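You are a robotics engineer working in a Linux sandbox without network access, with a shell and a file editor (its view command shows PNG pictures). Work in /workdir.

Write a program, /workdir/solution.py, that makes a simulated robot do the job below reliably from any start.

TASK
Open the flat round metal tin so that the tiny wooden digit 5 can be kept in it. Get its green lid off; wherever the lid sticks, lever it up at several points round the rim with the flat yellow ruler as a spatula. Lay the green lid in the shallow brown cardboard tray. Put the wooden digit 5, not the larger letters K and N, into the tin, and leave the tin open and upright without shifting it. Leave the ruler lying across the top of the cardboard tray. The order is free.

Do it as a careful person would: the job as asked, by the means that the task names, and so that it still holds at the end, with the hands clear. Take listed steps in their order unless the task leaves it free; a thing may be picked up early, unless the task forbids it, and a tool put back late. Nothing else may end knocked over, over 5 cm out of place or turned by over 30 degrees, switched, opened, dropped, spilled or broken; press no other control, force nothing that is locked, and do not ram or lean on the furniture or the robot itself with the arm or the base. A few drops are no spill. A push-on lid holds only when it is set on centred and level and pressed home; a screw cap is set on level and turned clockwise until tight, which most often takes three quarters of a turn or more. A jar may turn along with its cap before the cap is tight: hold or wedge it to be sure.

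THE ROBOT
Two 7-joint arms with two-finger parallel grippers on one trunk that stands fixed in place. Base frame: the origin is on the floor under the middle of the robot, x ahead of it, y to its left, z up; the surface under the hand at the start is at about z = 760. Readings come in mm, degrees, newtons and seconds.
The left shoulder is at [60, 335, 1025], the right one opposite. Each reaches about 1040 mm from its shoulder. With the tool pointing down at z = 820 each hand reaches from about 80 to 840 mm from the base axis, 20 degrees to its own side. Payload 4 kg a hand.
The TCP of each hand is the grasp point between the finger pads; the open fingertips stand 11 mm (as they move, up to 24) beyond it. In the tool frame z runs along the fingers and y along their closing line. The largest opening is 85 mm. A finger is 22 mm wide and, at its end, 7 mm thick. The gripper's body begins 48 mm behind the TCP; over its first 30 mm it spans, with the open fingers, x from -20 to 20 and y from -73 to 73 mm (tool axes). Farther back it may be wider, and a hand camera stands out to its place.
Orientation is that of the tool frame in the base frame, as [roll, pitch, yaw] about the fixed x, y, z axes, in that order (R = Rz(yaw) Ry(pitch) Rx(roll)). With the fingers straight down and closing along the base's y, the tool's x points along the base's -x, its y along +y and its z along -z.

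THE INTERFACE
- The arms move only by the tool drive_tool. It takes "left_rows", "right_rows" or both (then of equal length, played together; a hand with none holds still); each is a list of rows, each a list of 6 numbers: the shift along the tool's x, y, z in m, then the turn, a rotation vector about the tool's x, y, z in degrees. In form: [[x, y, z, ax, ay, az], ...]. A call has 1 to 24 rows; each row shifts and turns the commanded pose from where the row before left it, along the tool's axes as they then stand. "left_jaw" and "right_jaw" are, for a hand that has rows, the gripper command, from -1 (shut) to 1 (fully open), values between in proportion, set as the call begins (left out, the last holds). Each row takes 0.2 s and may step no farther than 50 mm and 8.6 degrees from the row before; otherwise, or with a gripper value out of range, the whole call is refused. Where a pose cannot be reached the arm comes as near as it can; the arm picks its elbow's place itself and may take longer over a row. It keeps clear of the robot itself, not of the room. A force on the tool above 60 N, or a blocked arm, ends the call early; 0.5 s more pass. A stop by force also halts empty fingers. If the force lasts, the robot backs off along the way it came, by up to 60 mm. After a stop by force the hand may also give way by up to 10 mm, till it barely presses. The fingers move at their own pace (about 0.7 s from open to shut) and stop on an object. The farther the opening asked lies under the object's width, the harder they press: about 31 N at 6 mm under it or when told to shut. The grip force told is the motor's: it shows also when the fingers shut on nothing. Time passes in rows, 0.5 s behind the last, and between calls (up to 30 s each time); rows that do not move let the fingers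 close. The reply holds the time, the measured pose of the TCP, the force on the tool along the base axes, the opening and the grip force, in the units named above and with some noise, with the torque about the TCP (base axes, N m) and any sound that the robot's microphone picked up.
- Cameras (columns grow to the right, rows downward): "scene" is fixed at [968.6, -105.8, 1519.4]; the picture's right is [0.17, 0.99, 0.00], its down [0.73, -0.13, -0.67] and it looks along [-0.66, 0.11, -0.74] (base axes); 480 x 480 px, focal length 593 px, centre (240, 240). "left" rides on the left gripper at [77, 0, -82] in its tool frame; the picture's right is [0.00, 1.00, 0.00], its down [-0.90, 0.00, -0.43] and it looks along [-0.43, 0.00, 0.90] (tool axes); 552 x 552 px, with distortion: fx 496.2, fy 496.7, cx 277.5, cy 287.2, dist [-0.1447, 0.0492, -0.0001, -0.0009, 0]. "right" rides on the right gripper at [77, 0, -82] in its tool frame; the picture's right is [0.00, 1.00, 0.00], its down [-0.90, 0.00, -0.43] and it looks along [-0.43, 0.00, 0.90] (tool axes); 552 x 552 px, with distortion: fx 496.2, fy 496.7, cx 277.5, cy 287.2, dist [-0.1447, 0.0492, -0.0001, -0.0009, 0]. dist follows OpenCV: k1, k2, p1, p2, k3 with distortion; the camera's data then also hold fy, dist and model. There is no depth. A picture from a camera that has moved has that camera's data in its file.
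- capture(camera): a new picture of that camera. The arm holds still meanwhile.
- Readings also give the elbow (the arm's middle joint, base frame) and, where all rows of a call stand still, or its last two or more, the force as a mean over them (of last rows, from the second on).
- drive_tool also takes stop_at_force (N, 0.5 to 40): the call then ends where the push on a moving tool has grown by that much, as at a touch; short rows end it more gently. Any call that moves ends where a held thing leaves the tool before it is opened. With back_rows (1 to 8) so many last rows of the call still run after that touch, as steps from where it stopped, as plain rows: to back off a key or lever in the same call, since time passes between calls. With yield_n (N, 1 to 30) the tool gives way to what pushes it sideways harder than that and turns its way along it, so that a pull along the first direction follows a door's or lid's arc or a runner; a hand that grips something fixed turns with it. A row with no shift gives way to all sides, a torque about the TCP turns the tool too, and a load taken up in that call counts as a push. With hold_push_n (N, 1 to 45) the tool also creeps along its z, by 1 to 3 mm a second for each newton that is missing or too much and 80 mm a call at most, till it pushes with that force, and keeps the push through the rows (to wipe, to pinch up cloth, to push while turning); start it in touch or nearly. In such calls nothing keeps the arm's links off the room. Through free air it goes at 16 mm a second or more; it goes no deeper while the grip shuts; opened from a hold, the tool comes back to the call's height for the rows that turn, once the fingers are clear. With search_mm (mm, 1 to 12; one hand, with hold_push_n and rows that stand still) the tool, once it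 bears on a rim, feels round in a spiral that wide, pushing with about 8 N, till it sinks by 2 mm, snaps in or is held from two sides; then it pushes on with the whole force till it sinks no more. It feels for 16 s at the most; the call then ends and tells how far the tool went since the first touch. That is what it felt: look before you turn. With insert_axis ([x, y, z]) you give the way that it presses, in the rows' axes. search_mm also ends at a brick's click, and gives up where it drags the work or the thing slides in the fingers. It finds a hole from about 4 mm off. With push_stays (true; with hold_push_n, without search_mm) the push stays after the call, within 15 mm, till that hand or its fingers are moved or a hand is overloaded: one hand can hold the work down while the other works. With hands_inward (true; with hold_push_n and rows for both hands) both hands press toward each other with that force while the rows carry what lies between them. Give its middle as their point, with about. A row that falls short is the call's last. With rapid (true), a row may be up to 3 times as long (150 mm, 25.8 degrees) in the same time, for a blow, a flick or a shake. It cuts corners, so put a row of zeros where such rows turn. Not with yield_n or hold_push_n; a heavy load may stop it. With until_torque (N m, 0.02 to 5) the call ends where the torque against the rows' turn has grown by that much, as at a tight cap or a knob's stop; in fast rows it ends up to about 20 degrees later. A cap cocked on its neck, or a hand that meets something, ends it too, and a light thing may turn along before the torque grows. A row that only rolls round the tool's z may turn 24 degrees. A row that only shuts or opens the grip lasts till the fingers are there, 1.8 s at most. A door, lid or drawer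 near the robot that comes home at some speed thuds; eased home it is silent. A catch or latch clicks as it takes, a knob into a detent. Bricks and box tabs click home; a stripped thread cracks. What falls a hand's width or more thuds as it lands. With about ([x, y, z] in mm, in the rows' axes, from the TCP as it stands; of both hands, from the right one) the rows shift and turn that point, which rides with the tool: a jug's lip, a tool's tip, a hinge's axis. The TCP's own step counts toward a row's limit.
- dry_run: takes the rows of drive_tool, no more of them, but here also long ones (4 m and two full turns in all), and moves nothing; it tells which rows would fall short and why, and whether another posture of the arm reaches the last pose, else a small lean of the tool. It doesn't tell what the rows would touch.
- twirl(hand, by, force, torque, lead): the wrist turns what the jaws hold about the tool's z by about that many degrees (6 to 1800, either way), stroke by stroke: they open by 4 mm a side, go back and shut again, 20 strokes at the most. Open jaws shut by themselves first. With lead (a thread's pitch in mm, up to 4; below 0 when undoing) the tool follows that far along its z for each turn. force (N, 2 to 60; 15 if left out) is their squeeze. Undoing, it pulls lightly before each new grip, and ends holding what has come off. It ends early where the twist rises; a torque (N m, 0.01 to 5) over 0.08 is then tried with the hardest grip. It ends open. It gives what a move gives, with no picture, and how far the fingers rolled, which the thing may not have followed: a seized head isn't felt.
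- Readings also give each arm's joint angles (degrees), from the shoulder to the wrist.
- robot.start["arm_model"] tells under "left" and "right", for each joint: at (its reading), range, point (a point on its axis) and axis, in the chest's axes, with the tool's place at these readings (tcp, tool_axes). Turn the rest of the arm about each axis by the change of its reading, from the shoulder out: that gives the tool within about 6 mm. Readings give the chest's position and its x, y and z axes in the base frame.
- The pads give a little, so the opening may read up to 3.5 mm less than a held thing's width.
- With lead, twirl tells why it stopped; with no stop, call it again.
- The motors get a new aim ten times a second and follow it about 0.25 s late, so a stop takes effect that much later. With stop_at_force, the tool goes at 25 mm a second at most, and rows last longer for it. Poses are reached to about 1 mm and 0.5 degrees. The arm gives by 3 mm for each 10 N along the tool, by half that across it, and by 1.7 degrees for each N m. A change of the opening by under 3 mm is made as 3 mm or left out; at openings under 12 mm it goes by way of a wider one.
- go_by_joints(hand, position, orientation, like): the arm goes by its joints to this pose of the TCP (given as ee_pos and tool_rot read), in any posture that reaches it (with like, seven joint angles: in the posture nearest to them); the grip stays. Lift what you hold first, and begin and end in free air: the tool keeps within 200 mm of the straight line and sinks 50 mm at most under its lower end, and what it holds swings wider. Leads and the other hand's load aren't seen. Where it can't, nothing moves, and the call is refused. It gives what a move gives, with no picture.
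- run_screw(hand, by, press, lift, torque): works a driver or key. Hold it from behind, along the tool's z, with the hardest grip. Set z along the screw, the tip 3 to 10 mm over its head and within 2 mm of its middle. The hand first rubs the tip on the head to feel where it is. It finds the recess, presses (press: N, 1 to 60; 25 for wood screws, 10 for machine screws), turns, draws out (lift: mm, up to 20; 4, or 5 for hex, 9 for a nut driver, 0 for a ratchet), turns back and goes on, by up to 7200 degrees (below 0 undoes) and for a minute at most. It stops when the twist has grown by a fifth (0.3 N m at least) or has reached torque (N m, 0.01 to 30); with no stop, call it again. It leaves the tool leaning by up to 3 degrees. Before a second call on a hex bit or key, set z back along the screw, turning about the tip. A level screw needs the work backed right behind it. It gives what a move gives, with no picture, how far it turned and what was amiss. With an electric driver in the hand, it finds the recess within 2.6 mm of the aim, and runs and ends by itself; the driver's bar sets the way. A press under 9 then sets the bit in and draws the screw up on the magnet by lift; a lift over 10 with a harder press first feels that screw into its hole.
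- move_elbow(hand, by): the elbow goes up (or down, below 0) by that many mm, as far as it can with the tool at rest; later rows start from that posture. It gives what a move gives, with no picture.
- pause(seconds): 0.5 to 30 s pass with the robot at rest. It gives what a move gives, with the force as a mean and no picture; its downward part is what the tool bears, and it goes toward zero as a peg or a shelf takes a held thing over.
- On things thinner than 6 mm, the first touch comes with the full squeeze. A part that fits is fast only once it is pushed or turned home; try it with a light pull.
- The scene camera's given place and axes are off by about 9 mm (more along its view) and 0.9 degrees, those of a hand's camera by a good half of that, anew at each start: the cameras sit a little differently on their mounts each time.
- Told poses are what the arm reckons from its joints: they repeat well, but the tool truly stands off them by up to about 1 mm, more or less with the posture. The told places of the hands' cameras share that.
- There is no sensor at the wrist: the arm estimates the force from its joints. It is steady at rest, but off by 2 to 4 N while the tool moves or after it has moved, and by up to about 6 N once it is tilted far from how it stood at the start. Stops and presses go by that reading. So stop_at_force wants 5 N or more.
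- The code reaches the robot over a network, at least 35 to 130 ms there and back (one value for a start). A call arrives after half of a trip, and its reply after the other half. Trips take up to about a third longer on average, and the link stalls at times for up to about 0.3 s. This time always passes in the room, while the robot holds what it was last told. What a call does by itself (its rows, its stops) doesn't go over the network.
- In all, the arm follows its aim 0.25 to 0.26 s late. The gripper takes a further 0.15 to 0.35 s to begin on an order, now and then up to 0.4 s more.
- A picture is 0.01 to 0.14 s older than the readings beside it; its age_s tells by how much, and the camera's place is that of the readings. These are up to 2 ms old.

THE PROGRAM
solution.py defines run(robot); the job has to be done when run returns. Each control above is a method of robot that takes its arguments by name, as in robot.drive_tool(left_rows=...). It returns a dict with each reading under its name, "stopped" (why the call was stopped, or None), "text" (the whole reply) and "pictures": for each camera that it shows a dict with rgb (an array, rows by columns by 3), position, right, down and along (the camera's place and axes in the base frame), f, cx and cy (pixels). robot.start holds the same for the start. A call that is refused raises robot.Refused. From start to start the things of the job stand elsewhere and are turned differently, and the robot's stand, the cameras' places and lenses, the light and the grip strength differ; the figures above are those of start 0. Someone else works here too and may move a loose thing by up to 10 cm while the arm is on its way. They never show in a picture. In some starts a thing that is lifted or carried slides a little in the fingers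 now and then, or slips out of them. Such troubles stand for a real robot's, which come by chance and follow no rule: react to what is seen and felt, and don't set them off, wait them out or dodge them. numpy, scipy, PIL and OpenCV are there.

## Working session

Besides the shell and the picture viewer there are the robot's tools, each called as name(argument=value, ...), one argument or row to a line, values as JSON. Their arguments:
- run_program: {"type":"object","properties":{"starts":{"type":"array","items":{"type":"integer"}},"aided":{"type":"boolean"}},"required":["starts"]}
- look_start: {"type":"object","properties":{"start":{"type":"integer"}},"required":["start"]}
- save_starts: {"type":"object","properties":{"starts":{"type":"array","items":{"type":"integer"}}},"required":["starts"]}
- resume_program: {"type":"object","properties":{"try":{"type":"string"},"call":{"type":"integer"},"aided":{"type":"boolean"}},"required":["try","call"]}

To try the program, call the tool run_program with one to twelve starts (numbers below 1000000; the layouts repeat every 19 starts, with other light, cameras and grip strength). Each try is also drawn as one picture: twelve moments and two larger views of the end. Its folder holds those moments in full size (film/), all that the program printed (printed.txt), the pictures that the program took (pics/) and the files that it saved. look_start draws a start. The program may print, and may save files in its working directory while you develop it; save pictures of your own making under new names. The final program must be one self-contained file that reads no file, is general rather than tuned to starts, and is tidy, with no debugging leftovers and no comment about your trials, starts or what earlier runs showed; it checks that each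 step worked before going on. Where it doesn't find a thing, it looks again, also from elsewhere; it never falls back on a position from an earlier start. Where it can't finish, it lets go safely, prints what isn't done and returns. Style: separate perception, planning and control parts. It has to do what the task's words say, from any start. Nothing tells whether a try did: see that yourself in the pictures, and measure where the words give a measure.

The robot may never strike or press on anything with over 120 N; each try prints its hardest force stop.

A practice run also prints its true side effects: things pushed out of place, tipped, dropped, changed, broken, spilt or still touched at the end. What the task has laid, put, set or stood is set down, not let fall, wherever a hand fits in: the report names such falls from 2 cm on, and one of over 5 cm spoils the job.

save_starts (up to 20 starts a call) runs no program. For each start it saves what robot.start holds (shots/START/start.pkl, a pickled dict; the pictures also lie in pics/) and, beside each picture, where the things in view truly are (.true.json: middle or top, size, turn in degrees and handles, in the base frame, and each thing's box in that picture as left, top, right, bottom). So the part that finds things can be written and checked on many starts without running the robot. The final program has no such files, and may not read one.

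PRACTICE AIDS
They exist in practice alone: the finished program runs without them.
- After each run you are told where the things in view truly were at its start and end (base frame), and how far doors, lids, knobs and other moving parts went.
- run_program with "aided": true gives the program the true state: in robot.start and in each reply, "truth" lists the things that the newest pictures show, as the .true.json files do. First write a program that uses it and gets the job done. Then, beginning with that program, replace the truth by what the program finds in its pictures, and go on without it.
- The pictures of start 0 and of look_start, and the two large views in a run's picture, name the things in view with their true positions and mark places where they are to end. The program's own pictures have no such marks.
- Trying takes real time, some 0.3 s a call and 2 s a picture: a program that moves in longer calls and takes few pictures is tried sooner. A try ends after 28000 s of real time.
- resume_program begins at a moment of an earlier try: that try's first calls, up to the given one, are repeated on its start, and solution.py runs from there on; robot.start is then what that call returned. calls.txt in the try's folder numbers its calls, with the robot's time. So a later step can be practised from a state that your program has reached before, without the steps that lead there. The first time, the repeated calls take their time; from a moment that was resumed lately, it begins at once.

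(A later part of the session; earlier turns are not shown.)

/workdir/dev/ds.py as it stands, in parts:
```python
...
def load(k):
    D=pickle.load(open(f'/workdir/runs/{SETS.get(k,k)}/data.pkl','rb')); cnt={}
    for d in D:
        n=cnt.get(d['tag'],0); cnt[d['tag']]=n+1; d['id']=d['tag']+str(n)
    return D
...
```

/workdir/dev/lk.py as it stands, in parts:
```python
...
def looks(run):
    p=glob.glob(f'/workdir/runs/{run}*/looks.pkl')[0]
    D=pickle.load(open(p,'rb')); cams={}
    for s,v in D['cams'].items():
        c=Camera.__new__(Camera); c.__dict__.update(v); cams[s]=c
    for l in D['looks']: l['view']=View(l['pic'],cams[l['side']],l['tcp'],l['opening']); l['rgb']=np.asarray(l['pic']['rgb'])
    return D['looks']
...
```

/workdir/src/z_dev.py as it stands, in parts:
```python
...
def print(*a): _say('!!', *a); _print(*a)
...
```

run_program(
  starts=[36,38,39,40,41,42,43,44,45,46,47,48],
  aided=true,
)

```text
start 36: the program ran to its end; ended at 353 s after 224 calls; force stops 0; side effects: none; picture: runs/015_start36/film.png
truly, at the start (base frame, mm): tin lid middle [520.0, 0.0, 775.0], turned 90.0 degrees; carton lid top [411.0, -197.0, 764.0], turned 80.0 degrees; wooden digit five middle [444.0, 55.0, 761.0], turned 52.0 degrees; needle tin middle [520.0, 0.0, 768.0], turned 90.0 degrees; ruler middle [370.0, 174.0, 761.0], turned -94.0 degrees; box lid middle [411.0, -197.0, 772.0], turned 80.0 degrees; wooden letter n middle [630.0, -295.0, 761.0], turned 65.0 degrees; plain panel middle [648.0, -197.0, 761.0], turned 85.0 degrees; wooden letter k middle [650.0, -330.0, 761.0], turned 110.0 degrees; slotted base middle [620.0, 90.0, 763.0], turned 94.0 degrees; engraved panel middle [658.0, -73.0, 761.0], turned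 96.0 degrees; napkin holder middle [665.0, 325.0, 797.0], turned 93.0 degrees
truly, at the end (base frame, mm): tin lid middle [416.0, -171.0, 769.0], turned 88.0 degrees; carton lid top [411.0, -197.0, 764.0], turned 80.0 degrees; wooden digit five middle [521.0, 1.0, 765.0], turned 69.0 degrees; needle tin middle [520.0, 1.0, 768.0], turned 90.0 degrees; ruler middle [411.0, -196.0, 786.0], turned -10.0 degrees; box lid middle [411.0, -197.0, 772.0], turned 80.0 degrees; plain panel middle [648.0, -197.0, 761.0], turned 85.0 degrees
Trouble: the load has left the fingers
Trouble: the load has left the fingers
Trouble: the load has left the fingers
The job is done.
t 353 calls 224 pics 55

start 38: the program ran to its end; ended at 286 s after 180 calls; force stops 0; side effects: none; picture: runs/015_start38/film.png
truly, at the start (base frame, mm): tin lid middle [520.0, 50.0, 775.0], turned 90.0 degrees; carton lid top [409.0, -164.0, 764.0], turned -130.0 degrees; wooden digit five middle [576.0, -22.0, 761.0], turned -101.0 degrees; needle tin middle [520.0, 50.0, 768.0], turned 90.0 degrees; ruler middle [387.0, 291.0, 761.0], turned -150.0 degrees; box lid middle [409.0, -164.0, 772.0], turned -130.0 degrees; wooden letter n middle [630.0, -245.0, 761.0], turned 65.0 degrees; plain panel middle [648.0, -147.0, 761.0], turned 85.0 degrees; wooden letter k middle [650.0, -280.0, 761.0], turned 110.0 degrees; engraved panel middle [658.0, -23.0, 761.0], turned 96.0 degrees; slotted base middle [620.0, 140.0, 763.0], turned 94.0 degrees; sanding block middle [850.0, -270.0, 775.0], turned 170.0 degrees; scorched panel middle [849.0, -116.0, 761.0], turned 102.0 degrees; napkin holder middle [665.0, 375.0, 797.0], turned 93.0 degrees
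truly, at the end (base frame, mm): tin lid middle [425.0, -146.0, 769.0], turned 90.0 degrees; carton lid top [409.0, -164.0, 764.0], turned -130.0 degrees; wooden digit five middle [520.0, 50.0, 765.0], turned -100.0 degrees; needle tin middle [520.0, 50.0, 768.0], turned 90.0 degrees; ruler middle [408.0, -164.0, 786.0], turned 140.0 degrees; box lid middle [409.0, -164.0, 772.0], turned -130.0 degrees; napkin holder middle [665.0, 375.0, 797.0], turned 93.0 degrees; wooden letter k middle [650.0, -280.0, 761.0], turned 110.0 degrees; wooden letter n middle [630.0, -245.0, 761.0], turned 65.0 degrees; slotted base middle [620.0, 140.0, 763.0], turned 94.0 degrees; plain panel middle [648.0, -147.0, 761.0], turned 85.0 degrees
Trouble: the load has left the fingers
The job is done.
t 286 calls 180 pics 44

start 39: the program ran to its end; ended at 44 s after 47 calls; force stops 0; side effects: none; picture: runs/015_start39/film.png
truly, at the start (base frame, mm): tin lid middle [520.0, 0.0, 775.0], turned 90.0 degrees; carton lid top [414.0, -225.0, 764.0], turned 92.0 degrees; wooden digit five middle [589.0, -144.0, 761.0], turned 156.0 degrees; needle tin middle [520.0, 0.0, 768.0], turned 90.0 degrees; ruler middle [392.0, 218.0, 761.0], turned 133.0 degrees; box lid middle [414.0, -225.0, 772.0], turned 92.0 degrees; slotted base middle [620.0, 90.0, 763.0], turned 94.0 degrees; wooden letter n middle [630.0, -295.0, 761.0], turned 65.0 degrees; wooden letter k middle [650.0, -330.0, 761.0], turned 110.0 degrees; plain panel middle [648.0, -197.0, 761.0], turned 85.0 degrees; engraved panel middle [658.0, -73.0, 761.0], turned 96.0 degrees; napkin holder middle [665.0, 325.0, 797.0], turned 93.0 degrees; napkin holder middle [742.0, 323.0, 797.0],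 turned 89.0 degrees; varnish bottle middle [857.0, 220.0, 820.0], turned 152.0 degrees; sanding block middle [850.0, -320.0, 775.0], turned 170.0 degrees; bottle cap middle [850.0, 309.0, 768.0], turned 90.0 degrees
truly, at the end (base frame, mm): tin lid middle [520.0, 0.0, 775.0], turned 90.0 degrees; carton lid top [414.0, -225.0, 764.0], turned 92.0 degrees; wooden digit five middle [589.0, -144.0, 761.0], turned 156.0 degrees; needle tin middle [520.0, 0.0, 768.0], turned 90.0 degrees; ruler middle [392.0, 218.0, 761.0], turned 133.0 degrees; box lid middle [414.0, -225.0, 772.0], turned 92.0 degrees; wooden letter n middle [630.0, -295.0, 761.0], turned 65.0 degrees; wooden letter k middle [650.0, -330.0, 761.0], turned 110.0 degrees; plain panel middle [648.0, -197.0, 761.0], turned 85.0 degrees; engraved panel middle [658.0, -73.0, 761.0], turned 96.0 degrees
Trouble: the right hand did not get there: out of reach
Trouble: the right hand did not get there: out of reach
Trouble: the right hand did not get there: out of reach
Trouble: the right hand did not get there: out of reach
Trouble: the right hand did not get there: out of reach
Trouble: the right hand did not get there: out of reach
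Trouble: the right hand did not get there: out of reach
Trouble: the right hand did not get there: out of reach
Trouble: the right hand did not get there: out of reach
Trouble: the right hand did not get there: out of reach
Trouble: the right hand did not get there: out of reach
Trouble: the right hand did not get there: out of reach
Trouble: the right hand did not get there: out of reach
Trouble: the right hand did not get there: out of reach
Trouble: the right hand did not get there: out of reach
Trouble: the right hand did not get there: out of reach
Trouble: the right hand did not get there: out of reach
Trouble: the right hand did not get there: out of reach
Trouble: the right hand did not get there: out of reach
Trouble: the right hand did not get there: out of reach
Trouble: the right hand did not get there: out of reach
Trouble: the right hand did not get there: out of reach
Trouble: the right hand did not get there: out of reach
Trouble: the right hand did not get there: out of reach
Trouble: the right hand did not get there: out of reach
Trouble: the right hand did not get there: out of reach
Trouble: the right hand did not get there: out of reach
Trouble: the right hand did not get there: out of reach
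Trouble: the right hand did not get there: out of reach
Trouble: the right hand did not get there: out of reach
Trouble: the right hand did not get there: out of reach
Trouble: the right hand did not get there: out of reach
Trouble: the right hand did not get there: out of reach
Trouble: the right hand did not get there: out of reach
Trouble: the right hand did not get there: out of reach
Trouble: the right hand did not get there: out of reach
Trouble: the right hand did not get there: out of reach
Trouble: the right hand did not get there: out of reach
Trouble: the right hand did not get there: out of reach
Trouble: the right hand did not get there: out of reach
Not done: laying the lid in the tray; laying the ruler across the tray; putting the digit 5 into the tin; taking the hands clear.
t 44 calls 47 pics 3

start 40: the program ran to its end; ended at 342 s after 205 calls; force stops 0; side effects: none; picture: runs/015_start40/film.png
truly, at the start (base frame, mm): tin lid middle [470.0, 50.0, 775.0], turned 90.0 degrees; carton lid top [423.0, -192.0, 764.0], turned -56.0 degrees; wooden digit five middle [514.0, 208.0, 761.0], turned 119.0 degrees; needle tin middle [470.0, 50.0, 768.0], turned 90.0 degrees; ruler middle [355.0, 211.0, 761.0], turned -70.0 degrees; box lid middle [423.0, -192.0, 772.0], turned -56.0 degrees; napkin holder middle [615.0, 375.0, 797.0], turned 93.0 degrees; slotted base middle [570.0, 140.0, 763.0], turned 94.0 degrees; napkin holder middle [692.0, 373.0, 797.0], turned 89.0 degrees; plain panel middle [598.0, -147.0, 761.0], turned 85.0 degrees; wooden letter n middle [580.0, -245.0, 761.0], turned 65.0 degrees; napkin holder middle [628.0, 500.0, 797.0], turned 86.0 degrees; engraved panel middle [608.0, -23.0, 761.0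], turned 96.0 degrees; wooden letter k middle [600.0, -280.0, 761.0], turned 110.0 degrees; varnish bottle middle [807.0, 270.0, 820.0], turned 152.0 degrees; napkin holder middle [735.0, 480.0, 798.0], turned 84.0 degrees
truly, at the end (base frame, mm): tin lid middle [409.0, -171.0, 769.0], turned 90.0 degrees; carton lid top [423.0, -192.0, 764.0], turned -56.0 degrees; wooden digit five middle [470.0, 51.0, 765.0], turned 120.0 degrees; needle tin middle [470.0, 51.0, 768.0], turned 90.0 degrees; ruler middle [422.0, -193.0, 786.0], turned 34.0 degrees; box lid middle [423.0, -192.0, 772.0], turned -56.0 degrees; napkin holder middle [615.0, 375.0, 797.0], turned 93.0 degrees; wooden letter k middle [600.0, -280.0, 761.0], turned 110.0 degrees; wooden letter n middle [580.0, -245.0, 761.0], turned 65.0 degrees; slotted base middle [570.0, 140.0, 763.0], turned 94.0 degrees; plain panel middle [598.0, -147.0, 761.0], turned 85.0 degrees
Trouble: the ruler has slid in the fingers
Trouble in letting go: the load has left the fingers
Trouble: the load has left the fingers
The job is done.
t 342 calls 205 pics 50

start 41: the program ran to its end; ended at 253 s after 156 calls; force stops 0; side effects: none; picture: runs/015_start41/film.png
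truly, at the start (base frame, mm): tin lid middle [520.0, 50.0, 775.0], turned 90.0 degrees; carton lid top [456.0, -112.0, 764.0], turned -28.0 degrees; wooden digit five middle [394.0, 209.0, 761.0], turned 99.0 degrees; needle tin middle [520.0, 50.0, 768.0], turned 90.0 degrees; ruler middle [427.0, 145.0, 761.0], turned 174.0 degrees; box lid middle [456.0, -112.0, 772.0], turned -28.0 degrees; wooden letter n middle [630.0, -245.0, 761.0], turned 65.0 degrees; napkin holder middle [665.0, 375.0, 797.0], turned 93.0 degrees; plain panel middle [648.0, -147.0, 761.0], turned 85.0 degrees; wooden letter k middle [650.0, -280.0, 761.0], turned 110.0 degrees; slotted base middle [620.0, 140.0, 763.0], turned 94.0 degrees; napkin holder middle [742.0, 373.0, 797.0], turned 89.0 degrees; engraved panel middle [658.0, -23.0, 761.0], turned 96.0 degrees; napkin holder middle [678.0, 500.0, 797.0], turned 86.0 degrees; napkin holder middle [785.0, 479.0, 798.0], turned 84.0 degrees; varnish bottle middle [857.0, 270.0, 820.0], turned 152.0 degrees
truly, at the end (base frame, mm): tin lid middle [433.0, -100.0, 769.0], turned 92.0 degrees; carton lid top [456.0, -112.0, 764.0], turned -28.0 degrees; wooden digit five middle [519.0, 51.0, 765.0], turned 102.0 degrees; needle tin middle [518.0, 51.0, 768.0], turned 91.0 degrees; ruler middle [464.0, -139.0, 786.0], turned -118.0 degrees; box lid middle [456.0, -112.0, 772.0], turned -28.0 degrees; napkin holder middle [665.0, 375.0, 797.0], turned 93.0 degrees; wooden letter k middle [650.0, -280.0, 761.0], turned 110.0 degrees; napkin holder middle [742.0, 373.0, 797.0], turned 89.0 degrees; wooden letter n middle [630.0, -245.0, 761.0], turned 65.0 degrees; slotted base middle [620.0, 140.0, 763.0], turned 94.0 degrees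; plain panel middle [648.0, -147.0, 761.0], turned 85.0 degrees
The job is done.
t 252 calls 156 pics 40

start 42: the program ran to its end; ended at 290 s after 172 calls; force stops 0; side effects: none; picture: runs/015_start42/film.png
truly, at the start (base frame, mm): tin lid middle [520.0, 0.0, 775.0], turned 90.0 degrees; carton lid top [454.0, -265.0, 764.0], turned 90.0 degrees; wooden digit five middle [506.0, 211.0, 761.0], turned 12.0 degrees; needle tin middle [520.0, 0.0, 768.0], turned 90.0 degrees; ruler middle [338.0, 62.0, 761.0], turned -84.0 degrees; box lid middle [454.0, -265.0, 772.0], turned 90.0 degrees; plain panel middle [648.0, -197.0, 761.0], turned 85.0 degrees; wooden letter n middle [630.0, -295.0, 761.0], turned 65.0 degrees; wooden letter k middle [650.0, -330.0, 761.0], turned 110.0 degrees; engraved panel middle [658.0, -73.0, 761.0], turned 96.0 degrees; slotted base middle [620.0, 90.0, 763.0], turned 94.0 degrees; napkin holder middle [665.0, 325.0, 797.0], turned 93.0 degrees; scorched panel middle [849.0, -166.0, 761.0], turned 102.0 degrees; sanding block middle [850.0, -320.0, 775.0], turned 170.0 degrees; napkin holder middle [742.0, 323.0, 797.0], turned 89.0 degrees
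truly, at the end (base frame, mm): tin lid middle [455.0, -239.0, 769.0], turned 90.0 degrees; carton lid top [454.0, -265.0, 764.0], turned 90.0 degrees; wooden digit five middle [520.0, 1.0, 765.0], turned 12.0 degrees; needle tin middle [520.0, 0.0, 768.0], turned 90.0 degrees; ruler middle [455.0, -226.0, 786.0], turned -180.0 degrees; box lid middle [454.0, -265.0, 772.0], turned 90.0 degrees; wooden letter k middle [650.0, -330.0, 761.0], turned 110.0 degrees; wooden letter n middle [630.0, -295.0, 761.0], turned 65.0 degrees; plain panel middle [648.0, -197.0, 761.0], turned 85.0 degrees
Trouble: the ruler is not where it was
The job is done.
t 290 calls 172 pics 44

start 43: the program ran to its end; ended at 596 s after 330 calls; force stops 0; side effects: none; picture: runs/015_start43/film.png
truly, at the start (base frame, mm): tin lid middle [520.0, 50.0, 775.0], turned 90.0 degrees; carton lid top [439.0, -220.0, 764.0], turned -26.0 degrees; wooden digit five middle [582.0, -63.0, 761.0], turned -51.0 degrees; needle tin middle [520.0, 50.0, 768.0], turned 90.0 degrees; ruler middle [333.0, 75.0, 761.0], turned 82.0 degrees; box lid middle [439.0, -220.0, 772.0], turned -26.0 degrees; wooden letter n middle [630.0, -245.0, 761.0], turned 65.0 degrees; wooden letter k middle [650.0, -280.0, 761.0], turned 110.0 degrees; plain panel middle [648.0, -147.0, 761.0], turned 85.0 degrees; slotted base middle [620.0, 140.0, 763.0], turned 94.0 degrees; engraved panel middle [658.0, -23.0, 761.0], turned 96.0 degrees; napkin holder middle [665.0, 375.0, 797.0], turned 93.0 degrees
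truly, at the end (base frame, mm): tin lid middle [417.0, -209.0, 769.0], turned 94.0 degrees; carton lid top [439.0, -220.0, 764.0], turned -26.0 degrees; wooden digit five middle [519.0, 50.0, 765.0], turned -50.0 degrees; needle tin middle [519.0, 50.0, 768.0], turned 90.0 degrees; ruler middle [496.0, 200.0, 761.0], turned 64.0 degrees; box lid middle [439.0, -220.0, 772.0], turned -26.0 degrees; napkin holder middle [665.0, 375.0, 797.0], turned 93.0 degrees; wooden letter k middle [650.0, -280.0, 761.0], turned 110.0 degrees; wooden letter n middle [630.0, -245.0, 761.0], turned 65.0 degrees; slotted base middle [620.0, 140.0, 763.0], turned 94.0 degrees; plain panel middle [648.0, -147.0, 761.0], turned 85.0 degrees
Trouble: the load has left the fingers
Trouble: the load has left the fingers
Trouble: the load has left the fingers
Trouble: the ruler is not where it was
Trouble: the ruler is not where it was
Trouble: the ruler is not where it was
Trouble: the ruler is not where it was
Trouble: the ruler is not where it was
Trouble: the ruler is not where it was
Trouble: the ruler is not where it was
Trouble: the ruler is not where it was
Trouble: the ruler is not where it was
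Trouble: the ruler is not where it was
Trouble: the ruler is not where it was
Trouble: the ruler is not where it was
Trouble: the ruler is not where it was
Trouble: the ruler is not where it was
Trouble: the ruler is not where it was
Trouble: the ruler is not where it was
Trouble: the ruler is not where it was
Trouble: the ruler is not where it was
Trouble: the fingers did not shut on the thing
Not done: laying the ruler across the tray.
t 596 calls 330 pics 100

start 44: the program ran to its end; ended at 400 s after 251 calls; force stops 0; side effects: none; picture: runs/015_start44/film.png
truly, at the start (base frame, mm): tin lid middle [470.0, 100.0, 775.0], turned 90.0 degrees; carton lid top [367.0, -164.0, 764.0], turned 62.0 degrees; wooden digit five middle [239.0, 58.0, 761.0], turned -13.0 degrees; needle tin middle [470.0, 100.0, 768.0], turned 90.0 degrees; ruler middle [291.0, 282.0, 761.0], turned -66.0 degrees; box lid middle [367.0, -164.0, 772.0], turned 62.0 degrees; plain panel middle [598.0, -97.0, 761.0], turned 85.0 degrees; wooden letter n middle [580.0, -195.0, 761.0], turned 65.0 degrees; wooden letter k middle [600.0, -230.0, 761.0], turned 110.0 degrees; engraved panel middle [608.0, 27.0, 761.0], turned 96.0 degrees; scorched panel middle [799.0, -67.0, 761.0], turned 102.0 degrees; napkin holder middle [615.0, 425.0, 797.0], turned 93.0 degrees; sanding block middle [800.0, -220.0, 775.0], turned 170.0 degrees; slotted base middle [570.0, 190.0, 763.0], turned 94.0 degrees; napkin holder middle [692.0, 423.0, 797.0], turned 89.0 degrees; napkin holder middle [628.0, 550.0, 797.0], turned 86.0 degrees
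truly, at the end (base frame, mm): tin lid middle [382.0, -144.0, 769.0], turned 95.0 degrees; carton lid top [367.0, -164.0, 764.0], turned 62.0 degrees; wooden digit five middle [471.0, 97.0, 765.0], turned -14.0 degrees; needle tin middle [470.0, 99.0, 768.0], turned 90.0 degrees; ruler middle [367.0, -165.0, 786.0], turned 1.0 degrees; box lid middle [367.0, -164.0, 772.0], turned 62.0 degrees; napkin holder middle [615.0, 425.0, 797.0], turned 93.0 degrees; wooden letter k middle [600.0, -230.0, 761.0], turned 110.0 degrees; wooden letter n middle [580.0, -195.0, 761.0], turned 65.0 degrees; varnish bottle middle [807.0, 320.0, 820.0], turned 152.0 degrees
Trouble: the load has left the fingers
Trouble: the load has left the fingers
Trouble: the load has left the fingers
Trouble: the load has left the fingers
Trouble: the load has left the fingers
Trouble: the load has left the fingers
The job is done.
t 400 calls 251 pics 60

start 45: the program ran to its end; ended at 439 s after 275 calls; force stops 0; side effects: none; picture: runs/015_start45/film.png
truly, at the start (base frame, mm): tin lid middle [520.0, 100.0, 775.0], turned 90.0 degrees; carton lid top [438.0, -161.0, 764.0], turned -55.0 degrees; wooden digit five middle [288.0, -60.0, 761.0], turned -4.0 degrees; needle tin middle [520.0, 100.0, 768.0], turned 90.0 degrees; ruler middle [410.0, 262.0, 761.0], turned 25.0 degrees; box lid middle [438.0, -161.0, 772.0], turned -55.0 degrees; slotted base middle [620.0, 190.0, 763.0], turned 94.0 degrees; napkin holder middle [665.0, 425.0, 797.0], turned 93.0 degrees; wooden letter n middle [630.0, -195.0, 761.0], turned 65.0 degrees; wooden letter k middle [650.0, -230.0, 761.0], turned 110.0 degrees; plain panel middle [648.0, -97.0, 761.0],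 turned 85.0 degrees; engraved panel middle [658.0, 27.0, 761.0], turned 96.0 degrees; napkin holder middle [742.0, 423.0, 797.0], turned 89.0 degrees
truly, at the end (base frame, mm): tin lid middle [423.0, -139.0, 769.0], turned 90.0 degrees; carton lid top [438.0, -161.0, 764.0], turned -55.0 degrees; wooden digit five middle [518.0, 101.0, 765.0], turned -5.0 degrees; needle tin middle [520.0, 101.0, 768.0], turned 89.0 degrees; ruler middle [439.0, -160.0, 786.0], turned 35.0 degrees; box lid middle [438.0, -161.0, 772.0], turned -55.0 degrees; slotted base middle [620.0, 190.0, 763.0], turned 94.0 degrees; wooden letter n middle [630.0, -195.0, 761.0], turned 65.0 degrees
Trouble: the ruler is not where it was
Trouble: the load has left the fingers
Trouble: the load has left the fingers
Trouble: the load has left the fingers
Trouble: the load has left the fingers
Trouble: the load has left the fingers
Trouble: the load has left the fingers
The job is done.
t 439 calls 275 pics 67

start 46: the program ran to its end; ended at 263 s after 158 calls; force stops 0; side effects: none; picture: runs/015_start46/film.png
truly, at the start (base frame, mm): tin lid middle [470.0, 0.0, 775.0], turned 90.0 degrees; carton lid top [444.0, -254.0, 764.0], turned 78.0 degrees; wooden digit five middle [299.0, 166.0, 761.0], turned -159.0 degrees; needle tin middle [470.0, 0.0, 768.0], turned 90.0 degrees; ruler middle [378.0, 60.0, 761.0], turned 100.0 degrees; box lid middle [444.0, -254.0, 772.0], turned 78.0 degrees; slotted base middle [570.0, 90.0, 763.0], turned 94.0 degrees; napkin holder middle [615.0, 325.0, 797.0], turned 93.0 degrees; napkin holder middle [692.0, 323.0, 797.0], turned 89.0 degrees; wooden letter n middle [580.0, -295.0, 761.0], turned 65.0 degrees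; wooden letter k middle [600.0, -330.0, 761.0], turned 110.0 degrees; engraved panel middle [608.0, -73.0, 761.0], turned 96.0 degrees; plain panel middle [598.0, -197.0, 761.0], turned 85.0 degrees; varnish bottle middle [807.0, 220.0, 820.0], turned 152.0 degrees; napkin holder middle [628.0, 450.0, 797.0], turned 86.0 degrees; bottle cap middle [800.0, 309.0, 768.0], turned 90.0 degrees
truly, at the end (base frame, mm): tin lid middle [448.0, -228.0, 769.0], turned 88.0 degrees; carton lid top [444.0, -254.0, 764.0], turned 78.0 degrees; wooden digit five middle [468.0, -1.0, 765.0], turned -158.0 degrees; needle tin middle [467.0, -1.0, 768.0], turned 91.0 degrees; ruler middle [444.0, -255.0, 786.0], turned -12.0 degrees; box lid middle [444.0, -254.0, 772.0], turned 78.0 degrees; napkin holder middle [628.0, 450.0, 797.0], turned 86.0 degrees; napkin holder middle [615.0, 575.0, 797.0], turned 88.0 degrees; napkin holder middle [615.0, 325.0, 797.0], turned 93.0 degrees; mixing cup middle [550.0, 700.0, 781.0], turned 90.0 degrees; napkin holder middle [715.0, 557.0, 798.0], turned 86.0 degrees; napkin holder middle [692.0, 323.0, 797.0], turned 89.0 degrees; napkin holder middle [735.0, 430.0, 798.0], turned 84.0 degrees; glue cap middle [620.0, 756.0, 771.0], turned -144.0 degrees; glue tube middle [656.0, 776.0, 766.0], turned -144.0 degrees; paper sheet middle [809.0, 473.0, 760.0], its own corners [[918.0, 267.0, 760.0], [904.0, 679.0, 760.0], [669.0, 671.0, 760.0], [720.0, 277.0, 760.0]], 100% lying open
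The job is done.
t 263 calls 158 pics 40

start 47: the program ran to its end; ended at 277 s after 171 calls; force stops 0; side effects: none; picture: runs/015_start47/film.png
truly, at the start (base frame, mm): tin lid middle [470.0, 0.0, 775.0], turned 90.0 degrees; carton lid top [374.0, -195.0, 764.0], turned -44.0 degrees; wooden digit five middle [534.0, -165.0, 761.0], turned -111.0 degrees; needle tin middle [470.0, 0.0, 768.0], turned 90.0 degrees; ruler middle [289.0, 107.0, 761.0], turned -99.0 degrees; box lid middle [374.0, -195.0, 772.0], turned -44.0 degrees; slotted base middle [570.0, 90.0, 763.0], turned 94.0 degrees; wooden letter n middle [580.0, -295.0, 761.0], turned 65.0 degrees; wooden letter k middle [600.0, -330.0, 761.0], turned 110.0 degrees; plain panel middle [598.0, -197.0, 761.0], turned 85.0 degrees; engraved panel middle [608.0, -73.0, 761.0], turned 96.0 degrees; napkin holder middle [615.0, 325.0, 797.0], turned 93.0 degrees; napkin holder middle [692.0, 323.0, 797.0], turned 89.0 degrees
truly, at the end (base frame, mm): tin lid middle [357.0, -178.0, 769.0], turned 86.0 degrees; carton lid top [374.0, -195.0, 764.0], turned -44.0 degrees; wooden digit five middle [470.0, 0.0, 765.0], turned -110.0 degrees; needle tin middle [470.0, -1.0, 768.0], turned 90.0 degrees; ruler middle [374.0, -195.0, 786.0], turned -134.0 degrees; box lid middle [374.0, -195.0, 772.0], turned -44.0 degrees; napkin holder middle [628.0, 450.0, 797.0], turned 86.0 degrees; napkin holder middle [615.0, 575.0, 797.0], turned 88.0 degrees; wooden letter k middle [600.0, -330.0, 761.0], turned 110.0 degrees; napkin holder middle [629.0, 321.0, 797.0], turned 94.0 degrees; wooden letter n middle [580.0, -295.0, 761.0], turned 65.0 degrees; napkin holder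 middle [715.0, 557.0, 798.0], turned 86.0 degrees; napkin holder middle [692.0, 323.0, 797.0], turned 89.0 degrees; napkin holder middle [735.0, 430.0, 798.0], turned 84.0 degrees; plain panel middle [598.0, -197.0, 761.0], turned 85.0 degrees; glue tube middle [656.0, 776.0, 766.0], turned -144.0 degrees
Trouble: the ruler is not where it was
The job is done.
t 277 calls 171 pics 44

start 48: the program ran to its end; ended at 260 s after 162 calls; force stops 0; side effects: none; picture: runs/015_start48/film.png
truly, at the start (base frame, mm): tin lid middle [520.0, 0.0, 775.0], turned 90.0 degrees; carton lid top [494.0, -205.0, 764.0], turned 66.0 degrees; wooden digit five middle [418.0, 90.0, 761.0], turned -67.0 degrees; needle tin middle [520.0, 0.0, 768.0], turned 90.0 degrees; ruler middle [353.0, 45.0, 761.0], turned 85.0 degrees; box lid middle [494.0, -205.0, 772.0], turned 66.0 degrees; slotted base middle [620.0, 90.0, 763.0], turned 94.0 degrees; wooden letter n middle [630.0, -295.0, 761.0], turned 65.0 degrees; wooden letter k middle [650.0, -330.0, 761.0], turned 110.0 degrees; plain panel middle [648.0, -197.0, 761.0], turned 85.0 degrees; napkin holder middle [665.0, 325.0, 797.0], turned 93.0 degrees; engraved panel middle [658.0, -73.0, 761.0], turned 96.0 degrees; napkin holder middle [742.0, 323.0, 797.0], turned 89.0 degrees
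truly, at the end (base frame, mm): tin lid middle [504.0, -182.0, 769.0], turned 86.0 degrees; carton lid top [494.0, -205.0, 764.0], turned 66.0 degrees; wooden digit five middle [520.0, -1.0, 765.0], turned -66.0 degrees; needle tin middle [520.0, 0.0, 768.0], turned 90.0 degrees; ruler middle [490.0, -203.0, 786.0], turned 156.0 degrees; box lid middle [494.0, -205.0, 772.0], turned 66.0 degrees; wooden letter k middle [650.0, -330.0, 761.0], turned 110.0 degrees; wooden letter n middle [630.0, -295.0, 761.0], turned 65.0 degrees; plain panel middle [648.0, -197.0, 761.0], turned 85.0 degrees
The job is done.
t 260 calls 162 pics 40
```

```bash
cd /workdir && head -14 runs/015_start39/log.txt | cut -c1-330; echo; head -9 runs/015_start38/log.txt | cut -c1-200; echo ==43; grep -vE '^ *[0-9]+ t=' runs/015_start43/log.txt | cut -c1-190 | grep -B12 -A8 -m1 'not where it was';  grep -B14 'did not shut' runs/015_start43/log.txt | cut -c1-190
```

```text
  1 t=2 look_from l n=5 p=[499.4, 179.6, 1050.3] yaw=179.9 F=[-1.0, -0.4, 0.6] w=85.3 g=0.0 j=[-2, 33, -35, 67, 13, 94, 150]  
  2 look #0
  3 t=3 look_from l n=5 p=[481.3, 180.1, 1029.4] yaw=-179.9 F=[0.4, 2.0, 0.5] w=85.3 g=0.1 j=[5, 48, -23, 49, 3, 117, 154]  
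  4 look #1
  5 t=8 park l n=19 p=[449.6, 480.5, 960.2] yaw=-49.9 F=[-2.2, 1.2, 1.6] w=85.3 g=0.1 j=[-16, 20, 7, 99, -3, 62, 74]  
  6 t=10 look_from r n=6 p=[499.9, -180.0, 1049.8] yaw=-180.0 F=[4.9, 1.8, 0.8] w=85.3 g=0.2 j=[45, 35, 55, 69, -27, 99, -175]  
  7 look #2
  8 t=11 look_from r n=5 p=[483.7, -180.9, 1033.3] yaw=-179.9 F=[3.8, 1.8, 2.0] w=85.3 g=0.0 j=[35, 46, 49, 56, -31, 118, -175]  ['right hand out of reach, approached as far as the arm can: row 4 (row 4: joint 6, 7 at its end (1 is at the shoulder); short by 5.0 mm and 7.0 degrees']
!! Trouble: the right hand did not get there: out of reach
  9 t=14 park r n=19 p=[469.5, -301.2, 1003.4] yaw=128.4 F=[4.5, 0.6, 1.3] w=85.3 g=0.1 j=[38, 57, 101, 88, -56, 118, -175]  ['right hand out of reach, approached as far as the arm can: row 8 (row 8: joint 6, 7 at its end (1 is at the shoulder); short by 13.0 mm and 6.0 degree']
!! Trouble: the right hand did not get there: out of reach
 10 t=14 park r n=12 p=[468.5, -306.1, 1001.9] yaw=127.0 F=[2.8, 1.8, -0.2] w=85.3 g=0.2 j=[38, 58, 102, 89, -56, 118, -175]  ['right hand out of reach, approached as far as the arm can: row 1 (row 1: joint 6, 7 at its end (1 is at the shoulder); short by 12.0 mm and 6.0 degree']
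!! Trouble: the right hand did not get there: out of reach
 11 t=15 park r n=12 p=[467.1, -310.1, 999.9] yaw=125.2 F=[2.5, 2.7, 0.2] w=85.3 g=0.0 j=[38, 58, 103, 90, -56, 117, -176]  ['right hand out of reach, approached as far as the arm can: row 1 (row 1: joint 6, 7 at its end (1 is at the shoulder); short by 11.0 mm and 6.0 degree']

  1 t=1 look_from l n=3 p=[499.8, 179.9, 1049.5] yaw=180.0 F=[-2.1, -0.5, -1.1] w=85.3 g=0.1 j=[2, 32, -28, 67, 10, 93, 153]  
  2 look #0
  3 t=3 look_from l n=5 p=[480.4, 180.5, 1029.8] yaw=180.0 F=[0.9, -1.4, -1.4] w=85.3 g=0.0 j=[4, 49, -27, 49, 5, 117, 153]  
  4 look #1
  5 t=7 park l n=19 p=[450.7, 479.9, 961.3] yaw=-50.2 F=[-2.1, -2.4, -0.2] w=85.3 g=0.0 j=[-18, 20, 3, 99, -1, 61, 72]  
  6 t=8 look_from r n=3 p=[500.3, -180.1, 1050.0] yaw=-180.0 F=[1.2, -1.3, 1.7] w=85.3 g=0.1 j=[-6, 36, -46, 67, 19, 95, 145]  
  7 look #2
  8 t=10 look_from r n=5 p=[479.6, -179.9, 1030.9] yaw=-180.0 F=[3.5, -2.2, -0.4] w=85.3 g=0.2 j=[3, 49, -29, 49, 6, 118, 152]  
  9 look #3
==43
132 look #37
    track_ruler P(542.5,268.6,yaw 85.6,z 760.0)   ruler=[542.0, 270.0],85.0,t0,z[760.0, 763.0]
135 look #38
    track_ruler P(542.8,268.6,yaw 85.5,z 760.0)   ruler=[542.0, 270.0],85.0,t0,z[760.0, 763.0]
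!! Trouble: the load has left the fingers
148 look #39
    find_loose_ruler None   ruler=[496.0, 200.0],64.0,t0,z[760.0, 763.0]
150 look #40
    find_loose_ruler P(496.5,199.4,yaw 63.8,z 761.4,sl 0.4,ro -2.5)   ruler=[496.0, 200.0],64.0,t0,z[760.0, 763.0]
    plan_ruler_transfer (G(l,[0. 0.],turn 0,w 34.0,d 0.0),P(438.6,-219.9,yaw 424.1,z 785.0))   
153 look #41
    track_ruler None   ruler=[496.0, 200.0],64.0,t0,z[760.0, 763.0]
!! Trouble: the ruler is not where it was
156 look #42
    find_loose_ruler None   ruler=[496.0, 200.0],64.0,t0,z[760.0, 763.0]
158 look #43
    find_loose_ruler P(495.9,199.4,yaw 63.9,z 759.6,sl 0.1,ro -1.2)   ruler=[496.0, 200.0],64.0,t0,z[760.0, 763.0]
    plan_ruler_transfer (G(l,[0. 0.],turn 0,w 34.0,d 0.0),P(438.6,-219.9,yaw 424.1,z 785.0))   
161 look #44
    track_ruler None   ruler=[496.0, 200.0],64.0,t0,z[760.0, 763.0]
!! Trouble: the ruler is not where it was
    plan_digit_grip G(r,[0. 0.],turn 270,w 14.0,d 0.0)   
290 t=535 park l n=11 p=[449.9, 479.5, 960.6] yaw=-49.9 F=[-1.5, -0.3, -0.9] w=40.7 g=0.0 j=[-38, 22, -23, 98, 10, 62, 62]  
291 t=538 close_in r n=12 p=[580.7, -62.0, 864.3] yaw=38.1 F=[1.1, -0.8, 0.5] w=84.8 g=0.1 j=[34, 46, 13, 71, -10, 64, 18]  
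292 t=540 close_in r n=3 p=[580.7, -61.8, 864.5] yaw=38.0 F=[1.2, -0.8, 0.4] w=20.4 g=0.0 j=[34, 46, 13, 71, -10, 64, 18]  
293 look #93
    track_digit P(581.6,-62.5,yaw 310.0,z 760.0)   wooden digit five=[582.0, -63.0],-51.0,t0,z[760.0, 763.0]
294 t=541 close_in r n=2 p=[581.7, -63.2, 821.8] yaw=40.0 F=[-0.4, 0.2, 1.0] w=20.4 g=0.1 j=[34, 50, 13, 72, -12, 59, 21]  
295 t=542 close_in r n=6 p=[581.8, -62.8, 797.6] yaw=40.0 F=[-0.9, 0.1, 0.1] w=20.4 g=0.0 j=[34, 52, 13, 74, -12, 56, 22]  
296 look #94
    track_digit P(582.0,-62.5,yaw 310.0,z 760.0)   wooden digit five=[582.0, -63.0],-51.0,t0,z[760.0, 763.0]
297 t=544 take r n=3 p=[581.4, -61.9, 790.2] yaw=40.0 F=[0.1, 0.3, 0.0] w=20.4 g=0.0 j=[34, 52, 13, 74, -12, 55, 21]  
298 t=547 take r n=14 p=[582.1, -62.2, 783.9] yaw=40.1 F=[0.9, -0.4, 0.3] w=20.4 g=0.0 j=[34, 53, 13, 74, -12, 54, 21] stopped in row 12 (right hand): the force on the tool changed by as mu 
299 t=548 take r n=2 p=[582.5, -62.0, 783.8] yaw=40.1 F=[2.3, 0.3, 1.5] w=20.4 g=0.1 j=[33, 53, 12, 74, -12, 54, 22]  
300 t=550 take r n=3 p=[583.1, -61.7, 786.5] yaw=40.1 F=[1.2, -0.1, 4.3] w=8.4 g=0.2 j=[33, 53, 12, 74, -12, 54, 21]  
!! Trouble: the fingers did not shut on the thing
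```

```bash
cd /workdir && cat > dev/moves.py <<'E'
import sys,pickle,glob,numpy as np
# print when things' true places changed between looks
d=glob.glob(f'/workdir/runs/{sys.argv[1]}')[0]; L=pickle.load(open(d+'/looks.pkl','rb'))['looks']
for name in sys.argv[2:]:
    last=None
    for i,l in enumerate(L):
        t=l['truth'].get(name)
        if t and (t['centre'],t.get('yaw'))!=last: print(name,'look',i,'call',l['n'],t['centre'],t.get('yaw')); last=(t['centre'],t.get('yaw'))
E
python3 dev/moves.py 015_start46 'needle tin'; sed -n '38,85p' runs/015_start47/log.txt | cut -c1-170
```

```text
needle tin look 0 call 2 [470.0, 0.0, 768.0] 90.0
needle tin look 39 call 157 [467.0, -1.0, 768.0] 91.0
    find_tray P(373.1,-195.2,yaw 136.6,z 760.0)   box lid=[374.0, -195.0],-44.0,t0,z[760.0, 785.0]
    find_ruler P(287.5,106.2,yaw 81.0,z 760.0)   ruler=[289.0, 107.0],-99.0,t0,z[760.0, 763.0]
    find_digit P(533.0,-163.9,yaw 248.0,z 760.0) [2.7s] [(0.94, [533.0, -164.0]), (0.94, [533.0, -164.0]), (0.76, [214.0, 419.0]), (0.71, [555.0, 45.0]), (0.7, [588.0, 49
    plan_lever_points (85.0,137.5,190.0)   
    plan_lever_grip (G(l,[-111.    0.],turn 0,w 34.0,d 0.0),(190.0,137.5,85.0)) [1.0s]  
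 35 t=55 close_in l n=17 p=[269.9, -3.6, 864.8] yaw=-98.9 F=[1.9, 1.0, 0.2] w=85.1 g=0.0 j=[56, 25, -2, 112, 2, 42, 39]  
 36 t=57 close_in l n=3 p=[270.4, -4.2, 864.7] yaw=-98.9 F=[1.3, 1.2, 0.2] w=41.2 g=0.2 j=[56, 25, -2, 112, 2, 42, 39]  
 37 look #16
    track_ruler P(288.1,107.6,yaw 81.0,z 760.0)   ruler=[289.0, 107.0],-99.0,t0,z[760.0, 763.0]
 38 t=58 close_in l n=2 p=[270.1, -1.7, 820.6] yaw=-98.9 F=[2.6, 1.7, -0.1] w=41.2 g=0.1 j=[55, 31, -3, 114, 2, 35, 40]  
 39 t=60 close_in l n=6 p=[271.3, -2.0, 796.5] yaw=-98.9 F=[-1.4, 0.6, -0.4] w=41.2 g=0.0 j=[55, 34, -3, 115, 2, 31, 39]  
 40 look #17
    track_ruler None   ruler=[340.0, 148.0],-99.0,t0,z[760.0, 763.0]
!! Trouble: the ruler is not where it was
 41 t=62 withdraw l n=5 p=[270.8, -2.1, 808.4] yaw=-98.9 F=[1.8, 0.9, -1.4] w=41.2 g=0.0 j=[56, 32, -2, 115, 3, 32, 39]  
 42 t=63 withdraw l n=4 p=[270.7, -1.9, 844.8] yaw=-98.9 F=[0.3, 2.3, -0.4] w=41.2 g=0.0 j=[56, 28, -2, 113, 1, 39, 41]  
 43 t=64 look_from l n=5 p=[287.2, 65.4, 970.6] yaw=-90.2 F=[1.1, 1.4, -0.9] w=41.2 g=0.1 j=[50, 11, 0, 110, 0, 60, 41]  
 44 t=66 look_from l n=3 p=[287.3, 65.8, 970.7] yaw=-90.2 F=[1.5, 1.3, -0.3] w=85.1 g=0.1 j=[50, 11, 0, 109, 0, 60, 41]  
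 45 look #18
    find_loose_ruler None   ruler=[340.0, 148.0],-99.0,t0,z[760.0, 763.0]
 46 t=70 look_from l n=15 p=[328.5, 105.7, 969.0] yaw=-0.2 F=[-0.1, -1.4, -0.6] w=85.1 g=0.0 j=[51, 11, 14, 110, -3, 60, -36]  
 47 look #19
    find_loose_ruler P(339.1,148.2,yaw 80.9,z 759.0,sl -0.1,ro -2.3)   ruler=[340.0, 148.0],-99.0,t0,z[760.0, 763.0]
    plan_lever_points (85.0,137.5,190.0)   
    plan_lever_grip (G(l,[-111.    0.],turn 0,w 34.0,d 0.0),(190.0,137.5,85.0))   
 48 t=76 close_in l n=17 p=[321.4, 39.0, 864.6] yaw=-99.2 F=[0.9, 0.6, -0.2] w=85.1 g=0.1 j=[45, 25, -4, 112, 3, 43, 48]  
 49 t=78 close_in l n=3 p=[321.4, 39.0, 864.8] yaw=-99.2 F=[0.8, 0.6, -0.1] w=41.2 g=0.1 j=[45, 25, -4, 112, 3, 43, 48]  
 50 look #20
    track_ruler P(339.0,147.8,yaw 80.9,z 760.0)   ruler=[340.0, 148.0],-99.0,t0,z[760.0, 763.0]
 51 t=79 close_in l n=2 p=[321.1, 38.4, 820.9] yaw=-99.2 F=[0.0, 2.3, -1.0] w=41.2 g=0.1 j=[45, 30, -4, 115, 4, 35, 47]  
 52 t=80 close_in l n=6 p=[321.6, 38.5, 796.8] yaw=-99.2 F=[1.3, 0.7, -0.1] w=41.2 g=0.0 j=[45, 34, -4, 116, 4, 31, 47]  
 53 look #21
    track_ruler P(339.2,148.0,yaw 81.0,z 760.0)   ruler=[340.0, 148.0],-99.0,t0,z[760.0, 763.0]
 54 t=82 take l n=3 p=[321.5, 37.8, 789.0] yaw=-98.7 F=[1.2, 0.9, 0.2] w=41.2 g=0.1 j=[45, 35, -4, 116, 4, 30, 47]  
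 55 t=84 take l n=15 p=[322.5, 38.0, 782.2] yaw=-98.7 F=[-0.7, 1.8, 0.3] w=41.2 g=0.0 j=[45, 35, -4, 117, 5, 28, 46] stopped in row 11 (left hand): the force on the tool 
 56 t=85 take l n=2 p=[322.7, 37.8, 782.2] yaw=-98.7 F=[0.7, 1.8, -0.2] w=41.2 g=0.6 j=[44, 36, -4, 116, 4, 29, 47]  
 57 t=87 take l n=3 p=[322.4, 37.8, 783.3] yaw=-98.7 F=[1.7, 1.9, 1.9] w=33.9 g=26.4 j=[45, 35, -4, 116, 4, 29, 47]  
 58 t=89 take l n=5 p=[321.9, 37.7, 788.9] yaw=-98.7 F=[1.4, 1.5, -1.7] w=33.9 g=26.0 j=[45, 35, -4, 116, 4, 30, 47]  
 59 t=90 carry l n=6 p=[322.0, 37.8, 818.9] yaw=-98.7 F=[2.4, 0.6, -1.2] w=33.9 g=26.4 j=[48, 31, -2, 113, 6, 37, 44]  
 60 t=96 carry l n=24 p=[379.3, -15.5, 818.0] yaw=-33.0 F=[0.7, 1.2, -0.6] w=33.9 g=26.1 j=[55, 39, 13, 97, -12, 48, -3]  
 61 t=99 carry l n=12 p=[378.9, -15.2, 818.1] yaw=10.0 F=[0.0, 1.3, -1.4] w=33.9 g=26.0 j=[61, 40, 23, 98, -22, 48, -36]  
 62 look #22
    track_lid P(469.1,0.5,yaw 0.0,z 771.0)   tin lid=[470.0, 0.0],90.0,t0,z[771.0, 780.0]
    track_held_ruler P(111.9,-0.3,yaw -0.0,z -24.3,sl 0.3,ro 0.0)   ruler=[269.0, -34.0],10.0,t3,z[792.0, 811.0]
 63 t=102 lever_lid l n=11 p=[381.8, -15.1, 800.3] yaw=9.9 F=[-0.2, 1.0, 0.0] w=33.9 g=26.5 j=[55, 43, 20, 96, -25, 51, -32]  
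 64 t=103 lever_lid l n=4 p=[390.1, -13.4, 794.4] yaw=9.9 F=[-0.8, 1.2, -0.4] w=33.9 g=26.3 j=[55, 44, 20, 95, -25, 51, -32]  
 65 look #23
    track_lid P(469.2,0.7,yaw 0.0,z 771.0)   tin lid=[470.0, 0.0],90.0,t0,z[771.0, 780.0]
```

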